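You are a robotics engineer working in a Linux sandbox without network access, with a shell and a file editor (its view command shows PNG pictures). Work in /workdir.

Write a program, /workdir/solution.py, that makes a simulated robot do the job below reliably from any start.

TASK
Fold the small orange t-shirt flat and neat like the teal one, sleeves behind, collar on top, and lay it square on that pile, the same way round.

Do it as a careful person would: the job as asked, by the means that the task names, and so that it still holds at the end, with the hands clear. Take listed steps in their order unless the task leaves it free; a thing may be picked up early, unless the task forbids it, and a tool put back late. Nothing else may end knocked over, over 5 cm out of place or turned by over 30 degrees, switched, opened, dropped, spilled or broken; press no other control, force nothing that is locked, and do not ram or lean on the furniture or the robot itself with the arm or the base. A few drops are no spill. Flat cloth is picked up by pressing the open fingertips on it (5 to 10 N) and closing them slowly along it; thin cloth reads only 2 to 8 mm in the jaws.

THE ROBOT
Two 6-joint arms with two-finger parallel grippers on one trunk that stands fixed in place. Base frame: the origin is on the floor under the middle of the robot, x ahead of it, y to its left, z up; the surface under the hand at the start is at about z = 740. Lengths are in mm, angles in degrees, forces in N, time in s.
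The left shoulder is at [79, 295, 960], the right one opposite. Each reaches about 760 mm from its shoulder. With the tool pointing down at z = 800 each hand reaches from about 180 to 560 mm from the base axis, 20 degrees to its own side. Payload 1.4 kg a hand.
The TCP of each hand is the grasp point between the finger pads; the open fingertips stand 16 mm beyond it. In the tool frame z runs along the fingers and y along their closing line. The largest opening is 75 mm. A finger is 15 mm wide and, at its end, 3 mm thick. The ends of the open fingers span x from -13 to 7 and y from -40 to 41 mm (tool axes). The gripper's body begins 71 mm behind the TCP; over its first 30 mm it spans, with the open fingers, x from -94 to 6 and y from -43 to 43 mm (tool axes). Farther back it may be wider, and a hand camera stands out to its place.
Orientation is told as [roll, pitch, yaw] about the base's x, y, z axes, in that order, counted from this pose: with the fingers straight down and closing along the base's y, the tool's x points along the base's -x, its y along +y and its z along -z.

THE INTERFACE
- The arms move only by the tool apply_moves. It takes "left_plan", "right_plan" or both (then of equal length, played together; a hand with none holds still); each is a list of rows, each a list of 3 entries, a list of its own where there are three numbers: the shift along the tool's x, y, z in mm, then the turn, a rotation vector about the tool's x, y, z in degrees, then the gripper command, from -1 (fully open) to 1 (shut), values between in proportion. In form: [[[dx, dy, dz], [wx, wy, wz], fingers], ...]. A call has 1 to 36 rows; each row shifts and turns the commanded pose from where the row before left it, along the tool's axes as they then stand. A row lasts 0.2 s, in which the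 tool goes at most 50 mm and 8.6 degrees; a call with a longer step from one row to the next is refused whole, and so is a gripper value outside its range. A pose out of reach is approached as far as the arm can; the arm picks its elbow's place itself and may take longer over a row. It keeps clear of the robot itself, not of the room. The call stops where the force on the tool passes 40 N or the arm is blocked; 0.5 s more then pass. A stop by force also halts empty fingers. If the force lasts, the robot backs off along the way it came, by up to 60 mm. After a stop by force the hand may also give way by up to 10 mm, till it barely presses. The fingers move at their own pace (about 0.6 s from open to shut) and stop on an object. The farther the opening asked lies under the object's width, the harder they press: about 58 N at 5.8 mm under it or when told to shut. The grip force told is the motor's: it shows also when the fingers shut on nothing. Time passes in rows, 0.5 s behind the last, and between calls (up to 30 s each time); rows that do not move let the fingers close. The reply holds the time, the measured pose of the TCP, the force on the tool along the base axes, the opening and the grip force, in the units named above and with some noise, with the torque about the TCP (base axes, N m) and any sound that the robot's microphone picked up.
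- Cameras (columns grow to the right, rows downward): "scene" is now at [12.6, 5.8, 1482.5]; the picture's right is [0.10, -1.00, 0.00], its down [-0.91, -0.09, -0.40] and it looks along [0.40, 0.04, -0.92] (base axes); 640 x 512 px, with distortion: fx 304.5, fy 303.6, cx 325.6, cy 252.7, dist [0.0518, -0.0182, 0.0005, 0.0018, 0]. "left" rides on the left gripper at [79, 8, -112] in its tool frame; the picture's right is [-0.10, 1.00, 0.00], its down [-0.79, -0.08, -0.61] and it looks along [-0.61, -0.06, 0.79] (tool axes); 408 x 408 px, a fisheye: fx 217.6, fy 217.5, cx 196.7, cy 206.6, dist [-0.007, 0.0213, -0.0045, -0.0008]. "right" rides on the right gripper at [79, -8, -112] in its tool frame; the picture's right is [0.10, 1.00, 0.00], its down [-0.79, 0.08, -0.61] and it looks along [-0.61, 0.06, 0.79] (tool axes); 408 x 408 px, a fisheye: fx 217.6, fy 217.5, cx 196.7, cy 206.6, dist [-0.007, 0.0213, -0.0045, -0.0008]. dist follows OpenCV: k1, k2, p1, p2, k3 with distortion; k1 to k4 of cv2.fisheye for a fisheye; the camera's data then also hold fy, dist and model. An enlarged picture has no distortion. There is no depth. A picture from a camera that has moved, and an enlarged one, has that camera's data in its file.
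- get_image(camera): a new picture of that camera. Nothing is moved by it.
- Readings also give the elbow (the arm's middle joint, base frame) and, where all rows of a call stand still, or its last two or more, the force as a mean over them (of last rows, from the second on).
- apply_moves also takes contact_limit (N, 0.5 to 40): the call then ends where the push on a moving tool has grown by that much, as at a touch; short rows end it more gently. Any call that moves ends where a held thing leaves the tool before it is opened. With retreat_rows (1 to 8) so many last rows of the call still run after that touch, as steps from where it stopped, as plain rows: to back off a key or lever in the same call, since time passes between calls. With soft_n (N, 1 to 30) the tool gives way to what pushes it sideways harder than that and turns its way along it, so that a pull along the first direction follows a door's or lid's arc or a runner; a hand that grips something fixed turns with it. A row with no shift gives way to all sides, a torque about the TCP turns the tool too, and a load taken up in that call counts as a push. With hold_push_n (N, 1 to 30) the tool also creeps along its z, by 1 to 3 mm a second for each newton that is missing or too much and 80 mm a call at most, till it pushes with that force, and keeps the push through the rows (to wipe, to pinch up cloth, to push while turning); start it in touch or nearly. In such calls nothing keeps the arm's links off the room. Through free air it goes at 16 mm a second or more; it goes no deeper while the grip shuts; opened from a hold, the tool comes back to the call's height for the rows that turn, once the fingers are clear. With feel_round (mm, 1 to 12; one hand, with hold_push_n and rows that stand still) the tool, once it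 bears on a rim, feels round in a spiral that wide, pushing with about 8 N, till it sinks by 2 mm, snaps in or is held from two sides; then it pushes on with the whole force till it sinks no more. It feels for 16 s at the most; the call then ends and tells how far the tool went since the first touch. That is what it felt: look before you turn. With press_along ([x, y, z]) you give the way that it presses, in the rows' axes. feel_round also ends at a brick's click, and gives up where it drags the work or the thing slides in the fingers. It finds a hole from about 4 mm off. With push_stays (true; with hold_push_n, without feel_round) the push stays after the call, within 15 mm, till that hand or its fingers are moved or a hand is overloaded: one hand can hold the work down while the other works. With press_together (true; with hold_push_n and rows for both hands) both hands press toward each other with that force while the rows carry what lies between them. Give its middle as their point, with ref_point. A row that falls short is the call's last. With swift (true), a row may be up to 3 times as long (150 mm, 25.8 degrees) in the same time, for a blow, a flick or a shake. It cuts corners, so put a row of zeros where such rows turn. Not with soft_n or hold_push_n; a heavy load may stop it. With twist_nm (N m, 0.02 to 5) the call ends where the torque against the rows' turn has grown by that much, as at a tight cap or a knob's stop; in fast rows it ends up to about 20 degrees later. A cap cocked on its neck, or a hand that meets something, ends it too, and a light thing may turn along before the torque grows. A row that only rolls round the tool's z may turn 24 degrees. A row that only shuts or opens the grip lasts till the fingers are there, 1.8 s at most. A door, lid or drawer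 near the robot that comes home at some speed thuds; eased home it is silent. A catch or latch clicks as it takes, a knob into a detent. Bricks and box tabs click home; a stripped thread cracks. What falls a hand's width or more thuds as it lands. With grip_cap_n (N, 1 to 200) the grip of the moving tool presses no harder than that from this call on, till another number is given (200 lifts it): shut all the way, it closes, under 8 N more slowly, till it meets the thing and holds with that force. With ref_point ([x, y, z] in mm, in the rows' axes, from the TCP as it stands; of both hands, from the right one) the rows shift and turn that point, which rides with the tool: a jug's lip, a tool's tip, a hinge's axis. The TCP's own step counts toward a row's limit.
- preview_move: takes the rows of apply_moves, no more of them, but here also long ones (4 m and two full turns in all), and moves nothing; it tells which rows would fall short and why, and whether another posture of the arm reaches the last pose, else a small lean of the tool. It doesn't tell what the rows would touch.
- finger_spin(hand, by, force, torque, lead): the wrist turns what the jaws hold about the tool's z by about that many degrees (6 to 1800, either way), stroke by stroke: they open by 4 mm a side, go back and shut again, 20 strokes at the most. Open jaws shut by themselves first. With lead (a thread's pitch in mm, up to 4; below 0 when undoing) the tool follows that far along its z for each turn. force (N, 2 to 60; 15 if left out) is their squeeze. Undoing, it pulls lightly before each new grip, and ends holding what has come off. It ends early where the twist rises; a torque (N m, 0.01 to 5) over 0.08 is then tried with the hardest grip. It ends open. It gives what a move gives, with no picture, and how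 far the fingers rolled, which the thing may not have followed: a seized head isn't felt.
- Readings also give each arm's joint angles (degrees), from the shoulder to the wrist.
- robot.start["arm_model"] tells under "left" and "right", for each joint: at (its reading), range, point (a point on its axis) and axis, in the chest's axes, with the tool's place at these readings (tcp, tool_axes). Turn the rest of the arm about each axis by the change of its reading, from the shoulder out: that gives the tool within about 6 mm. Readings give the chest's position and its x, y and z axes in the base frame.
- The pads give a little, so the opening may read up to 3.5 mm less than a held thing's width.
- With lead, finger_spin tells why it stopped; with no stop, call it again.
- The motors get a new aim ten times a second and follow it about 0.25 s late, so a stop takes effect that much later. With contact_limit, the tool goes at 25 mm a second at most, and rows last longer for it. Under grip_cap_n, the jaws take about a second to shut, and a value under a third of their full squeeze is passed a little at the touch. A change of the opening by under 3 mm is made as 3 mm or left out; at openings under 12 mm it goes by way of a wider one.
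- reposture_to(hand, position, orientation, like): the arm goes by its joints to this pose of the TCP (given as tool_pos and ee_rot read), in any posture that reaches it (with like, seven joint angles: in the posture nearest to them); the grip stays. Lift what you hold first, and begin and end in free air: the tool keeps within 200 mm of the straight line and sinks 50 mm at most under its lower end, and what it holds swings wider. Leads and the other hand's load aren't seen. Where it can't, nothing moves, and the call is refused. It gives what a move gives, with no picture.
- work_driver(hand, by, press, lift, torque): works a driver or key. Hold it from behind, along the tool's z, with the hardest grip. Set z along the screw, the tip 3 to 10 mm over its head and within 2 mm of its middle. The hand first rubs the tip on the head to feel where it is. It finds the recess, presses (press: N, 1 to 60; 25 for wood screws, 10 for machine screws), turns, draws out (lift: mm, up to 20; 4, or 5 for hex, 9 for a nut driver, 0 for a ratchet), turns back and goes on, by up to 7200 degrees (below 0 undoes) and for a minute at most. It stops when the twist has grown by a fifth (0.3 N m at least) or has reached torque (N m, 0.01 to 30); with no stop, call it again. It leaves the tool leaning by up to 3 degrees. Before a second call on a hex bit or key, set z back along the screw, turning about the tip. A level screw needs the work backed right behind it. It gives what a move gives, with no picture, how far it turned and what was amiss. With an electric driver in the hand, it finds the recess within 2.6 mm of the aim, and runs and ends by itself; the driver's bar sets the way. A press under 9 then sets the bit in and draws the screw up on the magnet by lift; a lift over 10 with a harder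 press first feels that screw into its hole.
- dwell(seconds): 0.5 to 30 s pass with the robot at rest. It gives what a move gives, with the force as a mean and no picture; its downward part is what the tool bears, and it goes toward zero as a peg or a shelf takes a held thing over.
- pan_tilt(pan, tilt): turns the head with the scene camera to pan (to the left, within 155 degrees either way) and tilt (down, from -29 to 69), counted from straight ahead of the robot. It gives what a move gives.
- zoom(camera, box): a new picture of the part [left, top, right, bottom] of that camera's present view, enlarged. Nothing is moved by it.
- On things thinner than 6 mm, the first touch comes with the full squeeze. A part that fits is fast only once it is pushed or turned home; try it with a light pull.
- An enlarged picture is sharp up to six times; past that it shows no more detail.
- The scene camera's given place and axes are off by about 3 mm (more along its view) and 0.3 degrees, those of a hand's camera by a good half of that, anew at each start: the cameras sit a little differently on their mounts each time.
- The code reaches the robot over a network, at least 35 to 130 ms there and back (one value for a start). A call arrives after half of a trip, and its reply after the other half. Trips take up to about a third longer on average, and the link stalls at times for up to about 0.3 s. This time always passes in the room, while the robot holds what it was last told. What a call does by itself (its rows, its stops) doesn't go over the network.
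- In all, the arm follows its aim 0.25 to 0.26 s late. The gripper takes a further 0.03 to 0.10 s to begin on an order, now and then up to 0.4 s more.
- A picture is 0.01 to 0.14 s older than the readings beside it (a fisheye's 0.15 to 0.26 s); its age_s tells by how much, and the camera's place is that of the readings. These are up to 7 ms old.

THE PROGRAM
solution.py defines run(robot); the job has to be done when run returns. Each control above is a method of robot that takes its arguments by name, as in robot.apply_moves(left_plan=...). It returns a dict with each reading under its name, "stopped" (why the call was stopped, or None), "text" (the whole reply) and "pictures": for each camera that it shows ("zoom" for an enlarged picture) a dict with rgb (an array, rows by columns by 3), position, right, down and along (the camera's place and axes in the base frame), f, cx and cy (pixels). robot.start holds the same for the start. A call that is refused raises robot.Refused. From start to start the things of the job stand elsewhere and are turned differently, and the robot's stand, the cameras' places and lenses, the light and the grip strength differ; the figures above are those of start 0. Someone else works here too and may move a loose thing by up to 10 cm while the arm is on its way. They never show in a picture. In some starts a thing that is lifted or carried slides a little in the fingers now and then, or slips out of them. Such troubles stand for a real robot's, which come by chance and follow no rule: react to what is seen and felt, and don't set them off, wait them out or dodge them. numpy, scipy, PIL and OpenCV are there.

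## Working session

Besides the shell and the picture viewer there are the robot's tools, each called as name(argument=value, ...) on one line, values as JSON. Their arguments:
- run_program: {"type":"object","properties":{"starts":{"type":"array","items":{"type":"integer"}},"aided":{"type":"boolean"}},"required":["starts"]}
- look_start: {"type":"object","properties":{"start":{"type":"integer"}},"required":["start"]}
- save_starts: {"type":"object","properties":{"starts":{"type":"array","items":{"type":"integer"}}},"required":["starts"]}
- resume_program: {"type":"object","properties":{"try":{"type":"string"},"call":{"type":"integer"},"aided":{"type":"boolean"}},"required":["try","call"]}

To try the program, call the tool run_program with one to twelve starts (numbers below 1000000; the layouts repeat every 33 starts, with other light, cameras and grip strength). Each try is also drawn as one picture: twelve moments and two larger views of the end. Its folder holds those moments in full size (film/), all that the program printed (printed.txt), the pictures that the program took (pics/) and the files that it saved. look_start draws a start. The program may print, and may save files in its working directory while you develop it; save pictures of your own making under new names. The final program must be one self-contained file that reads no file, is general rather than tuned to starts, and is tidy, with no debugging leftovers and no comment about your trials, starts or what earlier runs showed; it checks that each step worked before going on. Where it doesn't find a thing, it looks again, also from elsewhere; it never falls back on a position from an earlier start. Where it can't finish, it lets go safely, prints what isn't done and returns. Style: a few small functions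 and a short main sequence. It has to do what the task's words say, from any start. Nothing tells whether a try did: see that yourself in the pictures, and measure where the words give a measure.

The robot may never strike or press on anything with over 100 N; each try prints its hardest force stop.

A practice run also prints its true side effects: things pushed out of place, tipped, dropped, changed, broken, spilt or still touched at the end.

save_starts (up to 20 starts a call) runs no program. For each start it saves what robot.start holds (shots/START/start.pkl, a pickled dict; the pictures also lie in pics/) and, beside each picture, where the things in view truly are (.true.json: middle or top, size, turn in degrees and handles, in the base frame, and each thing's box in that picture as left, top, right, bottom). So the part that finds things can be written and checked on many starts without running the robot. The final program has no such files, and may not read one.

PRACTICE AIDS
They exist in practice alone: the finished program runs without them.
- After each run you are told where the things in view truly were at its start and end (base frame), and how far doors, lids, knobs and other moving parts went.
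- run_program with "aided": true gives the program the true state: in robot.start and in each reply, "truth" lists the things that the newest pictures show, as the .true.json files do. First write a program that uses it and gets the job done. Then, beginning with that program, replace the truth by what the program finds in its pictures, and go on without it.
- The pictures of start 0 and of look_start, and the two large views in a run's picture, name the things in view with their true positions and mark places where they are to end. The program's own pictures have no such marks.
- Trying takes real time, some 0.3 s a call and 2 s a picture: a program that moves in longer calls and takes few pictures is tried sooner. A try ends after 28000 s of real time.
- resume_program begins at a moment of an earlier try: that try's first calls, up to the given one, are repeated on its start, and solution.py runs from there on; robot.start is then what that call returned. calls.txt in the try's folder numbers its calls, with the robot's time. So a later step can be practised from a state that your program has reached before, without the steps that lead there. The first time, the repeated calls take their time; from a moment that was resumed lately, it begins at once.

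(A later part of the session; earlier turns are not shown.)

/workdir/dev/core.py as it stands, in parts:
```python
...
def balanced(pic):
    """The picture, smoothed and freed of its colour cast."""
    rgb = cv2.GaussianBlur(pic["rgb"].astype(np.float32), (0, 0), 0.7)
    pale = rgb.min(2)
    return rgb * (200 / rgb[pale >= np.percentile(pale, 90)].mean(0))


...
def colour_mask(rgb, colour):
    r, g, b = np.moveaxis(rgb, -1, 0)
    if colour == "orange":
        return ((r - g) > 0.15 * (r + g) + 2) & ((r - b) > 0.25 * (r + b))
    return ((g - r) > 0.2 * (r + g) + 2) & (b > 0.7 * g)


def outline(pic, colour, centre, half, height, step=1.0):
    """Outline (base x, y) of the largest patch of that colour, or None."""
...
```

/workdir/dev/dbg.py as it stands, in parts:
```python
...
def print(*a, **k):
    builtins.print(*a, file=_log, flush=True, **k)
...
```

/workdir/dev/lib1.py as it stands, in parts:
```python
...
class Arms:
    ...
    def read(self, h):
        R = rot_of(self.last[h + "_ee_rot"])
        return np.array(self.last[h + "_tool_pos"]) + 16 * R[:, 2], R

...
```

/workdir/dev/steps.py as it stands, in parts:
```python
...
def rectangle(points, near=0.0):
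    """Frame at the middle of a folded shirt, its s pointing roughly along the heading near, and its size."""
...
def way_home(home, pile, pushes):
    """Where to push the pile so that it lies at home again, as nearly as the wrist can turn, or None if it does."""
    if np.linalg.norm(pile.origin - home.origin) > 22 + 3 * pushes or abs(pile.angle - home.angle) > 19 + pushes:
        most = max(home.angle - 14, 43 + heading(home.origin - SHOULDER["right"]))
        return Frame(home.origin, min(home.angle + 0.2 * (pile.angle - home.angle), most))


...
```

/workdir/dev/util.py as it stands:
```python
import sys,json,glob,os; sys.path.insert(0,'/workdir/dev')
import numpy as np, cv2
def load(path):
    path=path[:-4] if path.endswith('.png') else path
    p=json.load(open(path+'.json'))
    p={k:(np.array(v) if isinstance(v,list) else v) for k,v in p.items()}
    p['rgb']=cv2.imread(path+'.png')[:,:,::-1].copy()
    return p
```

View /workdir/dev/o1.png

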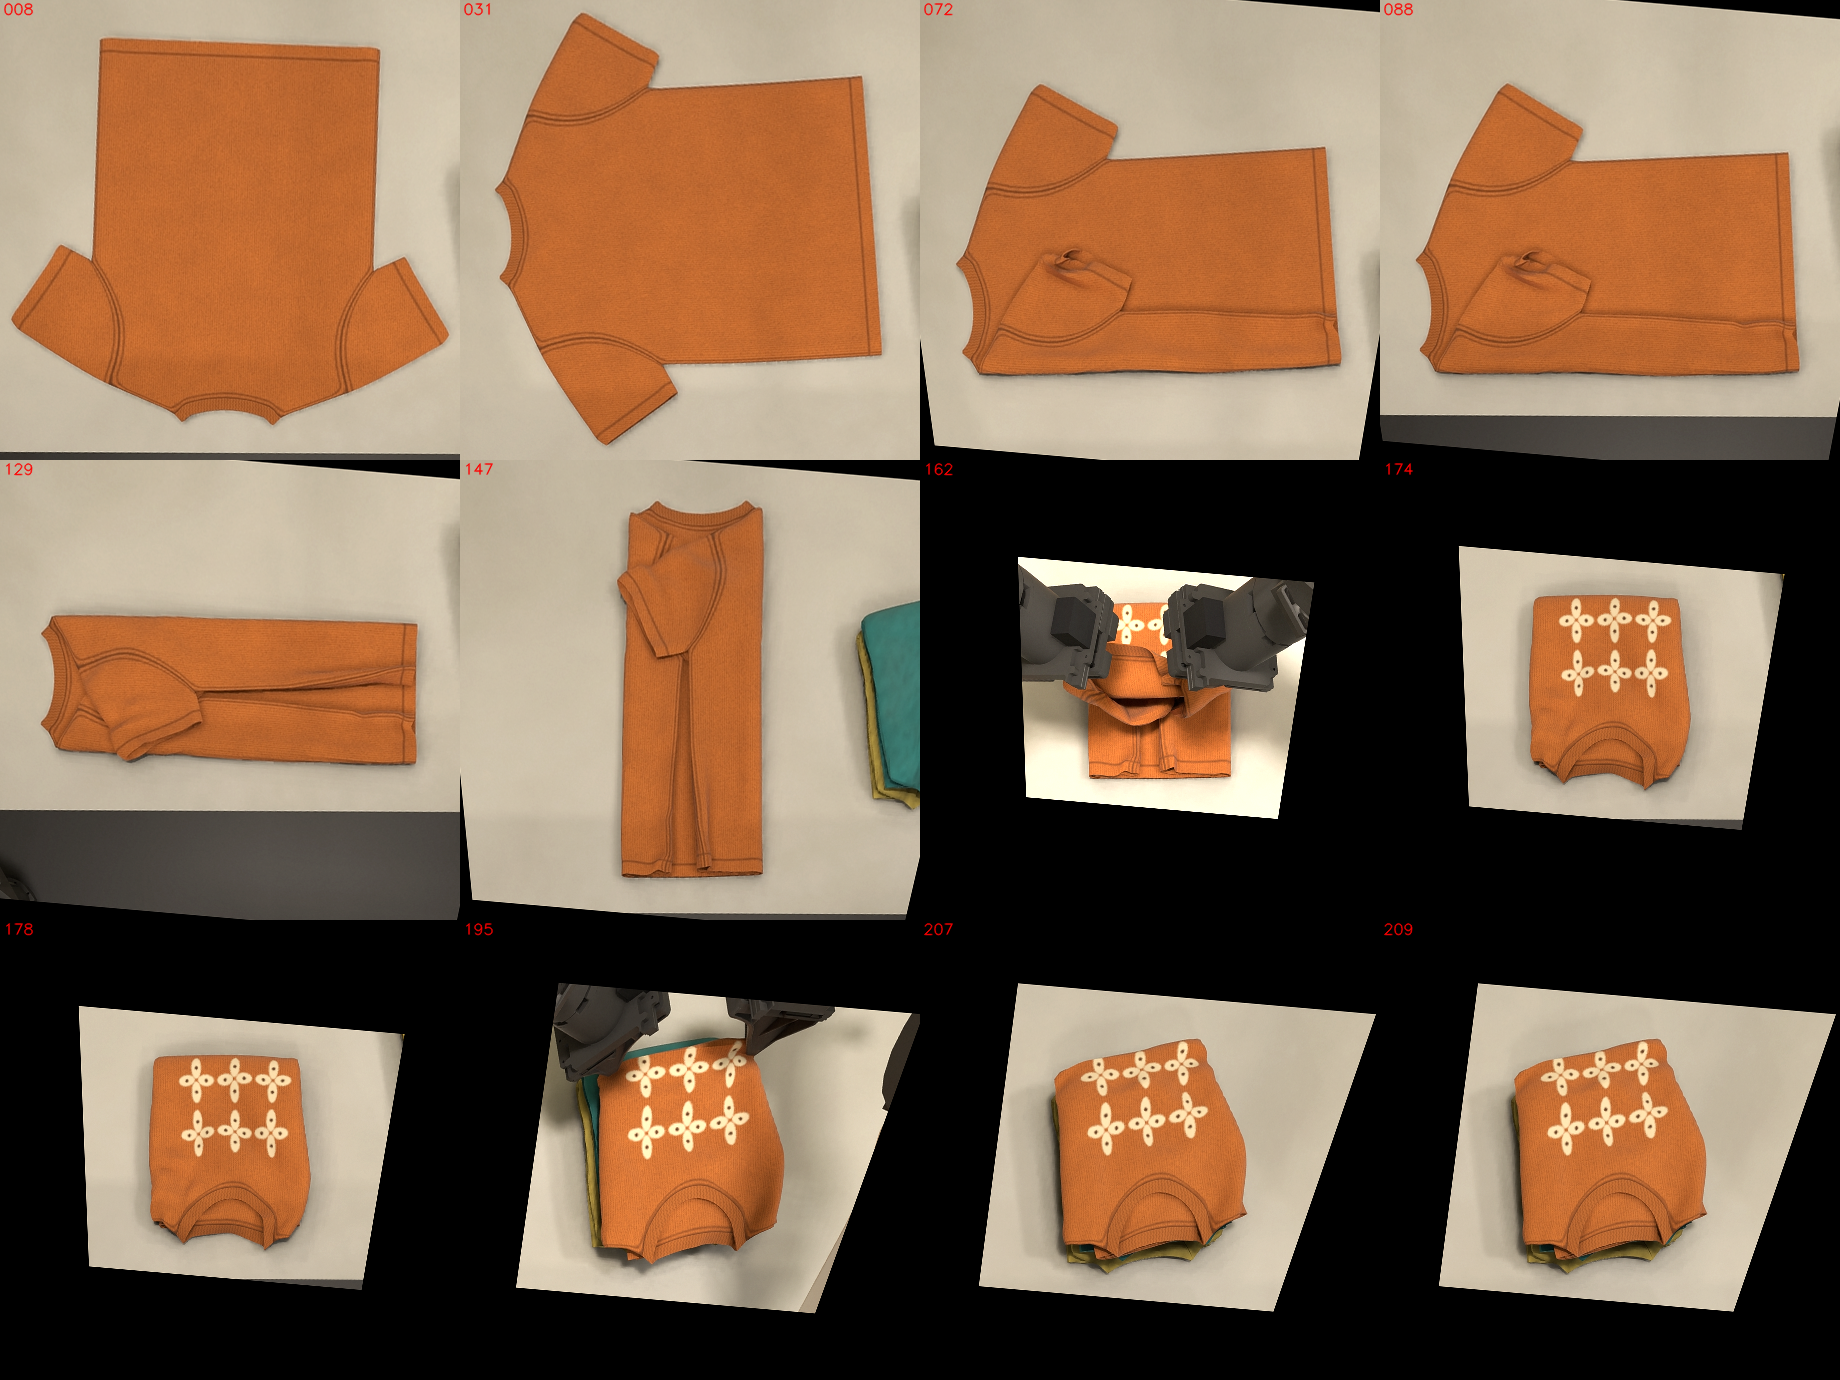

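View /workdir/dev/o2.png

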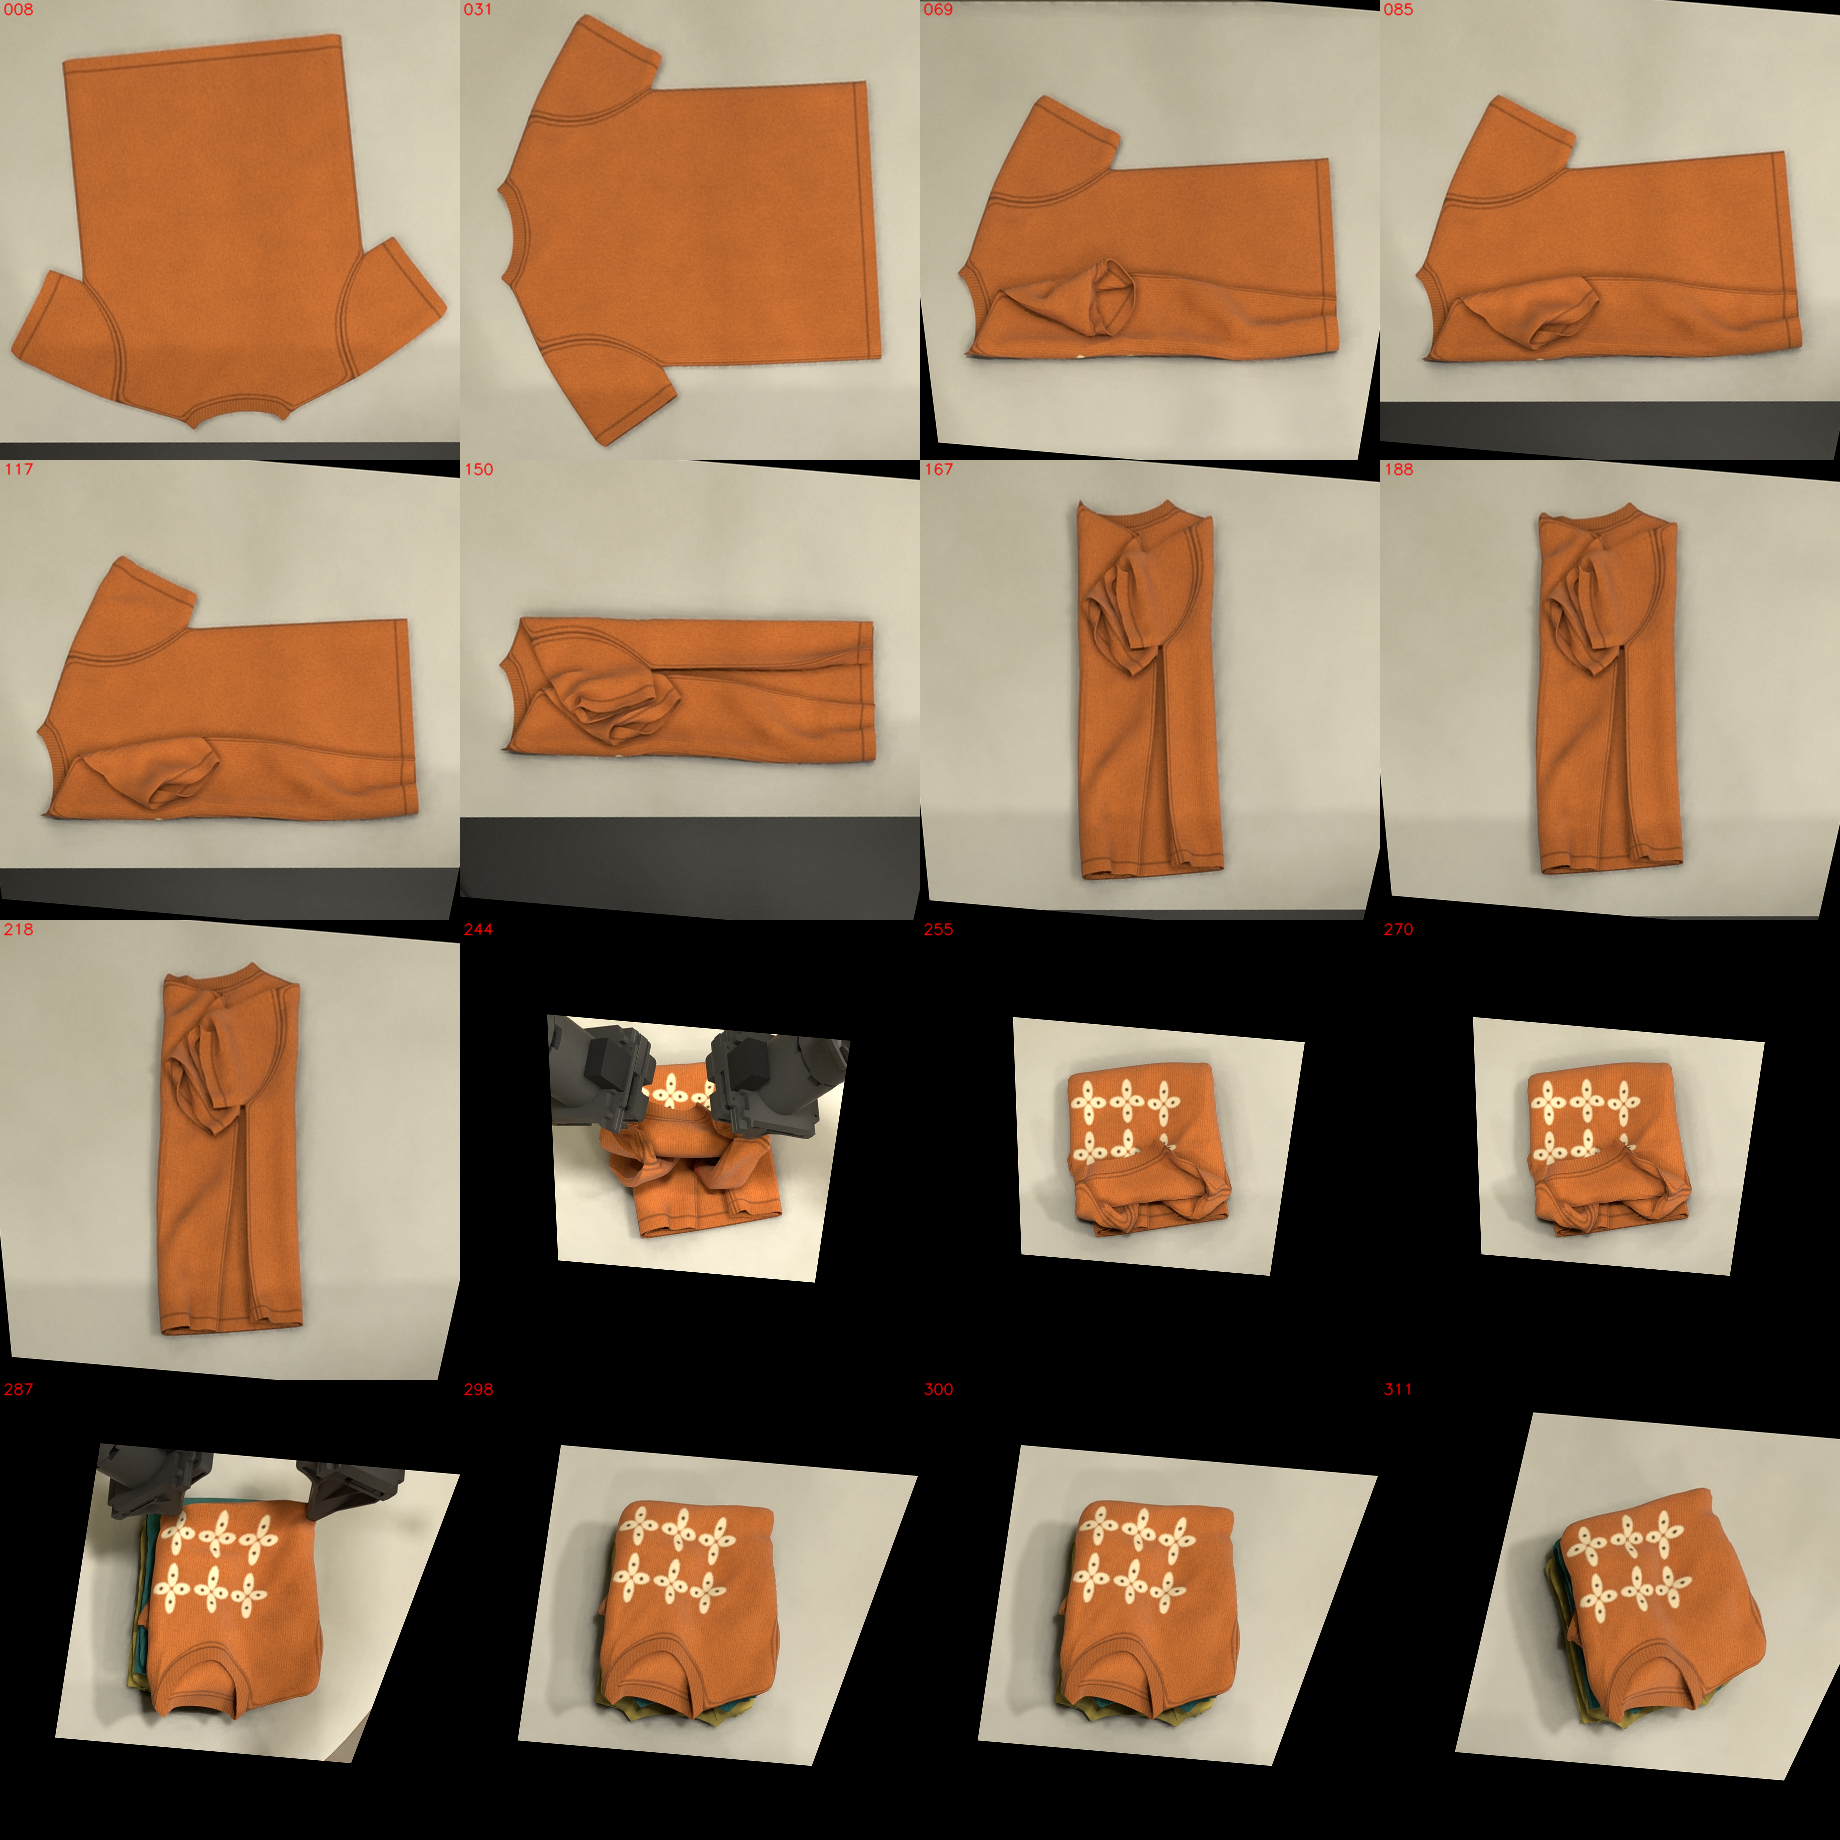

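View /workdir/dev/o3.png

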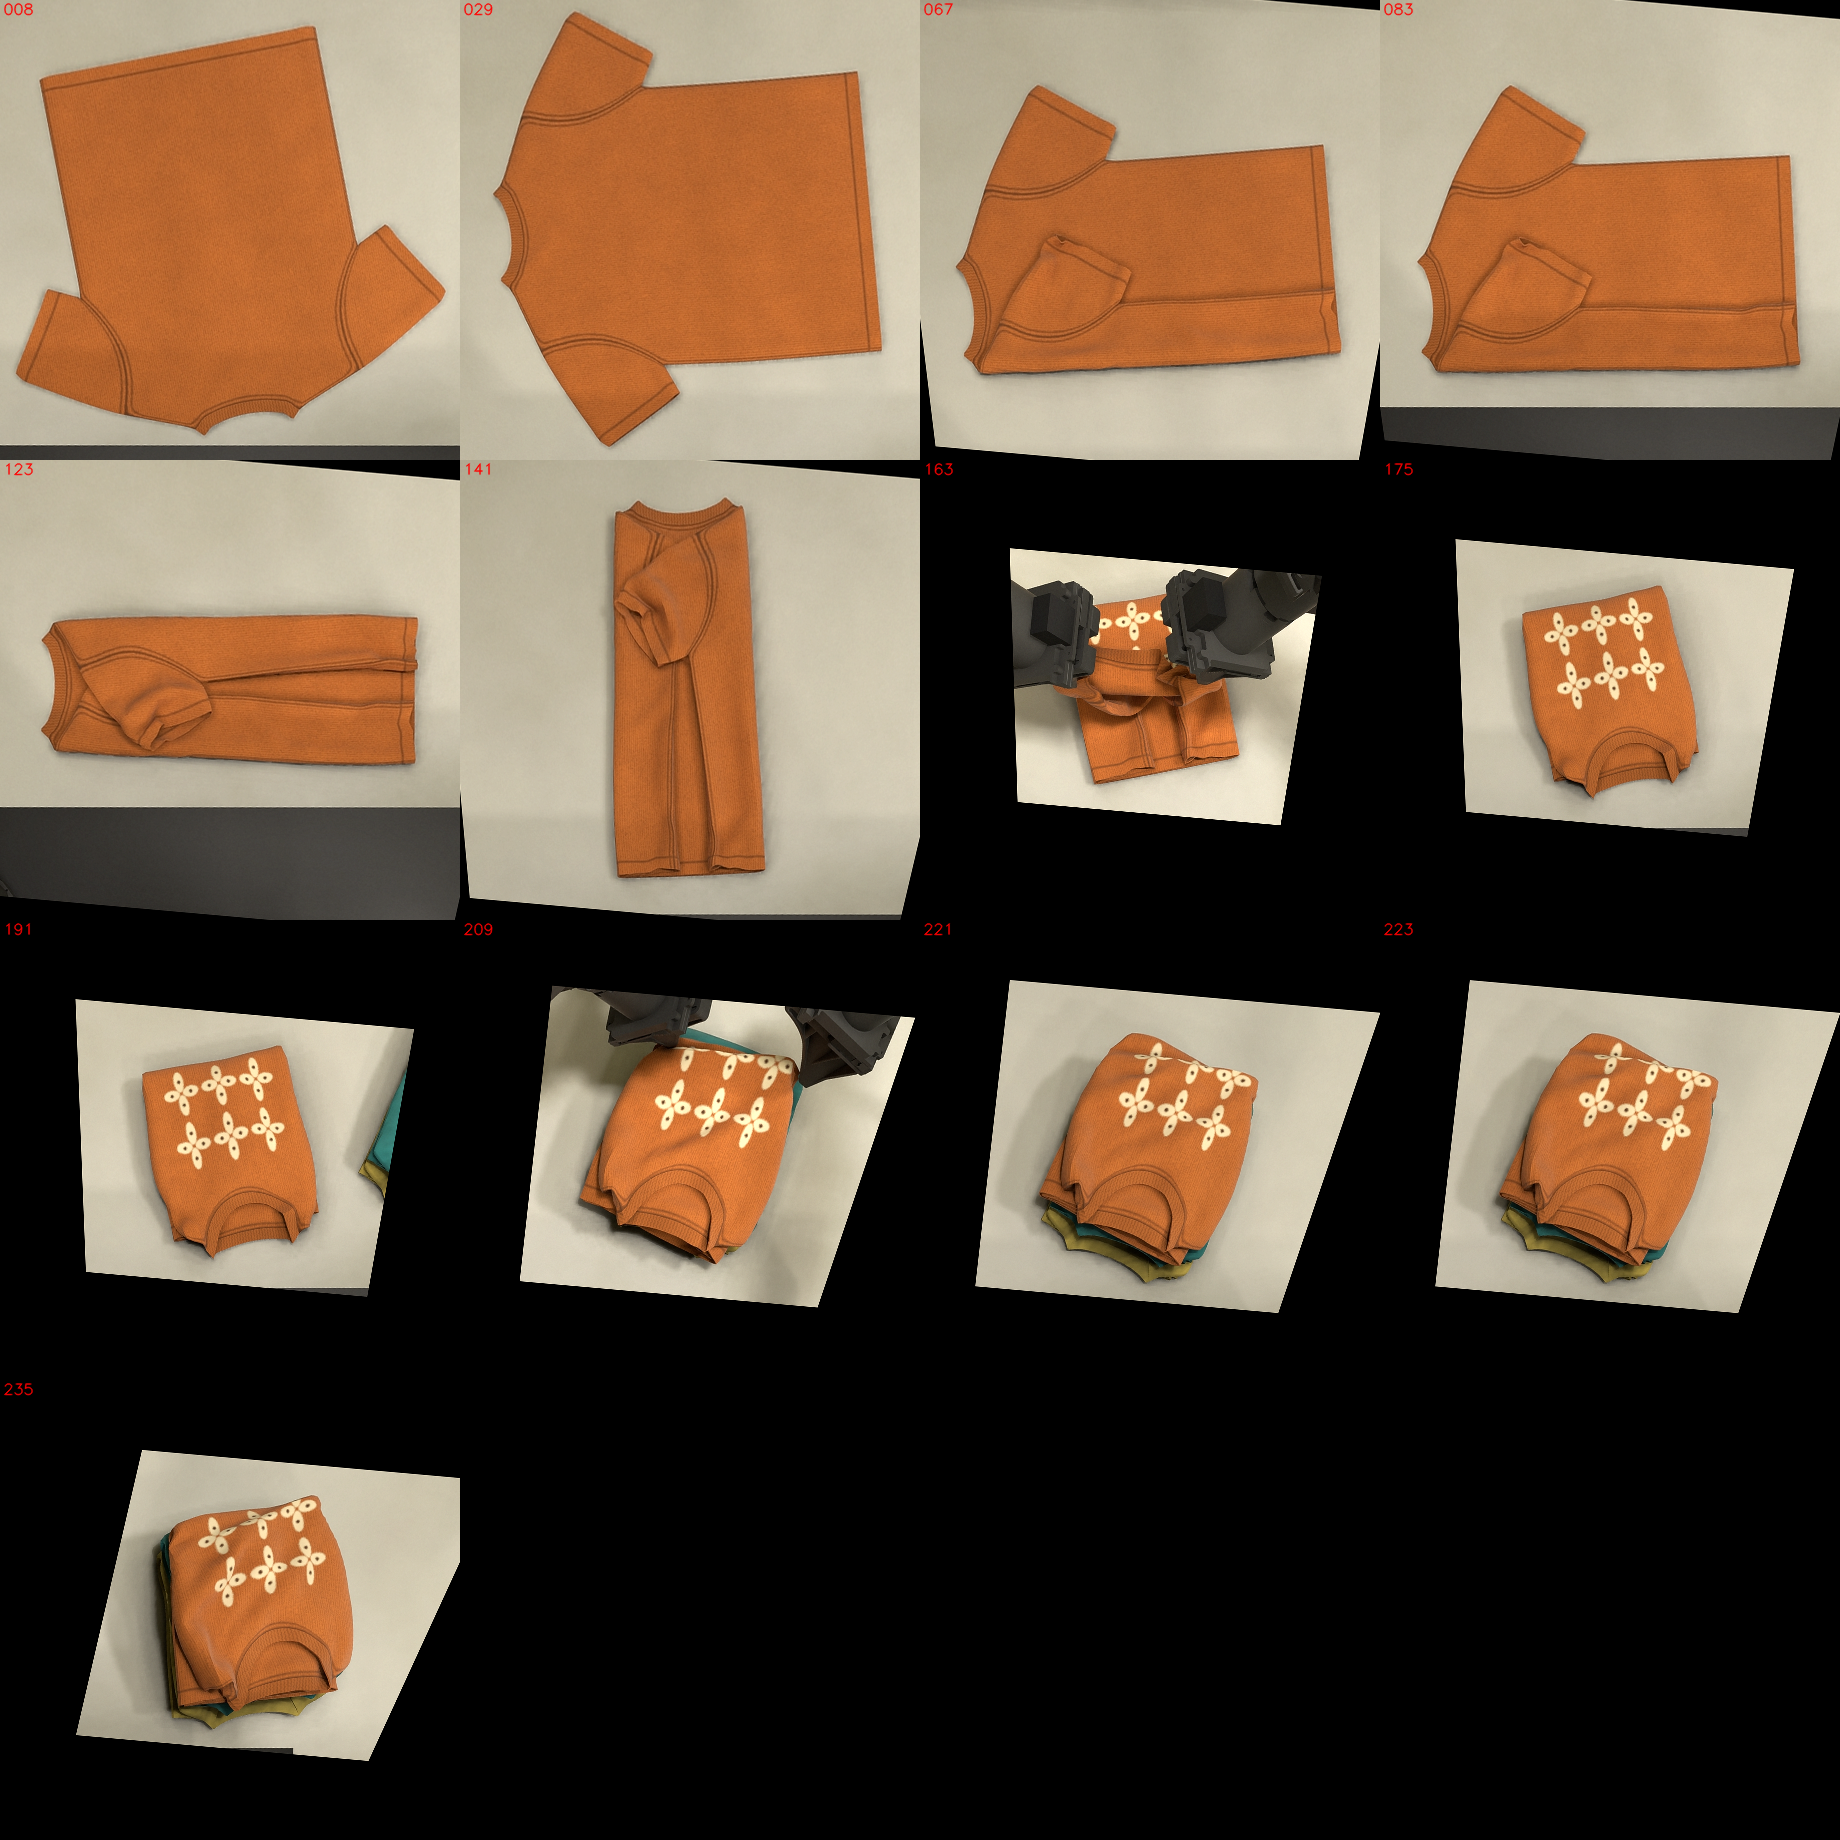

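```bash
cd /workdir/dev && cat > home.py <<'E'
from util import *
import pickle
exec(open('/workdir/dev/core.py').read()+open('/workdir/dev/steps.py').read())
for run in sys.argv[1].split(','):
  for d in sorted(glob.glob(f'/workdir/runs/{run}_start*')):
    fs=sorted(glob.glob(d+'/pics/*_zoom.png')); T=[]
    for i,f in enumerate(fs):
        p=load(f); b=balanced(p); h,w=b.shape[:2]; c=b[h//3:2*h//3,w//3:2*w//3]
        if i>=2 and colour_mask(c,'teal').mean()>0.6: T.append(i)
    if not T: continue
    def rect(f,col,h,near=0):
        p=load(f); r=outline(p,col,(450,-300),500,h,4.0); c=(r.max(0)+r.min(0))/2; return rectangle(outline(p,col,c,200,h),near)[0]
    home=rect(fs[T[0]],'teal',36); F=[rect(f,'orange',54) for f in fs[T[-1]+4:]]
    s=d.split('start')[-1]+" home [%.0f %.0f %.0f]"%(*home.origin[:2],home.angle)
    for k,f in enumerate(F):
        s+=" | %s %.0f"%((f.origin-home.origin)[:2].round().astype(int),f.angle-home.angle)
        g=way_home(home,f,k)
        if g is not None: s+=" ->%.0f"%(g.angle-home.angle)
    print(s)
E
python3 home.py 079,080,084; grep -c . ../runs/084_start1039/calls.txt; tail -12 ../runs/084_start1039/calls.txt
```

```text
1012 home [352 -362 -18] | [ 37 110] 1 ->0 | [ 3 -2] 4
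1013 home [351 -327 1] | [31 60] -15 ->-3 | [14 -2] -0
1014 home [417 -552 -5] | [  2 268] 11 ->2 | [14  3] 6
1015 home [555 -479 19] | [-71 229] -4 ->-1 | [-9 -1] 2
1016 home [444 -425 2] | [-23 145] 12 ->2 | [3 4] 8
1017 home [336 -466 21] | [ 50 223] -36 ->-9 | [21  6] -5
1018 home [326 -396 -13] | [ 79 152] -9 ->-2 | [ 5 -6] -7
1019 home [432 -345 9] | [-5 47] -2 ->-0 | [ 0 -6] 2
1020 home [437 -392 30] | [-26 107] -26 ->-5 | [-14  -5] -8
1021 home [401 -362 -20] | [19 92] 22 ->4 | [7 3] 11
1022 home [308 -513 -4] | [ 81 262] -18 ->-4 | [ 4 -7] -2
1023 home [435 -383 24] | [-22  79] -14 ->-3 | [-7  1] 2
1024 home [357 -399 7] | [ 19 112] -7 ->-1 | [16  6] 2
1026 home [376 -432 25] | [-17 193] -31 ->-6 | [1 0] 0
1027 home [388 -373 1] | [-1 87] -1 ->-0 | [-5 -6] 4
1028 home [416 -563 19] | [-25 265] -27 ->-12 | [-19 -13] -14
1029 home [435 -285 -28] | [22 53] 14 ->3 | [0 0] 3
1030 home [408 -405 10] | [-16 102] -1 ->-0 | [-7 -1] 5
1031 home [409 -391 18] | [-29  83] -10 ->-2 | [-10  -5] 2
1032 home [364 -293 -6] | [12 51] -7 ->-1 | [  2 -10] 8
1033 home [465 -477 12] | [-40 179] 1 ->0 | [-1 -3] 5
1034 home [337 -451 18] | [ 45 233] -32 ->-6 | [-31  26] -14 ->-4 | [-31  26] -14 ->-4 | [-31  26] -14 ->-4 | [-31  26] -14 ->-4 | [-31  26] -14 ->-4 | [-31  26] -14 ->-4
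1035 home [433 -478 28] | [-37 168] -30 ->-10 | [-18  -2] -12
1025 home [423 -471 31] | [-30 158] -36 ->-13 | [-24  -8] -16 ->-13 | [-25  -1] -14
1034 home [337 -451 18] | [ 55 191] -40 ->-8 | [ 4 16] -10
1036 home [306 -455 4] | [ 96 202] -13 ->-3 | [31 -8] 2 ->0 | [18 23] 0 ->0 | [14 -8] -2
1037 home [437 -491 -23] | [ 41 216] 35 ->7 | [20 -8] 8
1038 home [547 -342 11] | [-13 143] -7 ->-1 | [-7  0] -4
1039 home [428 -288 11] | [-4  4] 2
1040 home [367 -515 -12] | [ 28 217] 11 ->2 | [4 4] 6
1042 home [354 -374 25] | [ 26 129] -30 ->-6 | [24  6] -3
1050 home [334 -470 22] | [ 59 211] -37 ->-10 | [33  8] -7 ->-10 | [13 40] -10 ->-10 | [15 -4] -10
1058 home [424 -467 31] | [-41 161] -34 ->-13 | [-24  -5] -15
1059 home [381 -418 25] | [-22 121] -17 ->-3 | [5 9] 4
1067 home [333 -451 19] | [ 31 180] -36 ->-7 | [-3  5] -10
184
173 213.7 s apply_moves
174 214.7 s apply_moves
175 216.0 s apply_moves
176 216.8 s apply_moves
177 217.7 s apply_moves
178 219.1 s apply_moves
179 220.4 s apply_moves
180 225.7 s apply_moves
181 225.8 s get_image
182 225.8 s zoom
183 225.9 s get_image
184 226.0 s zoom
```

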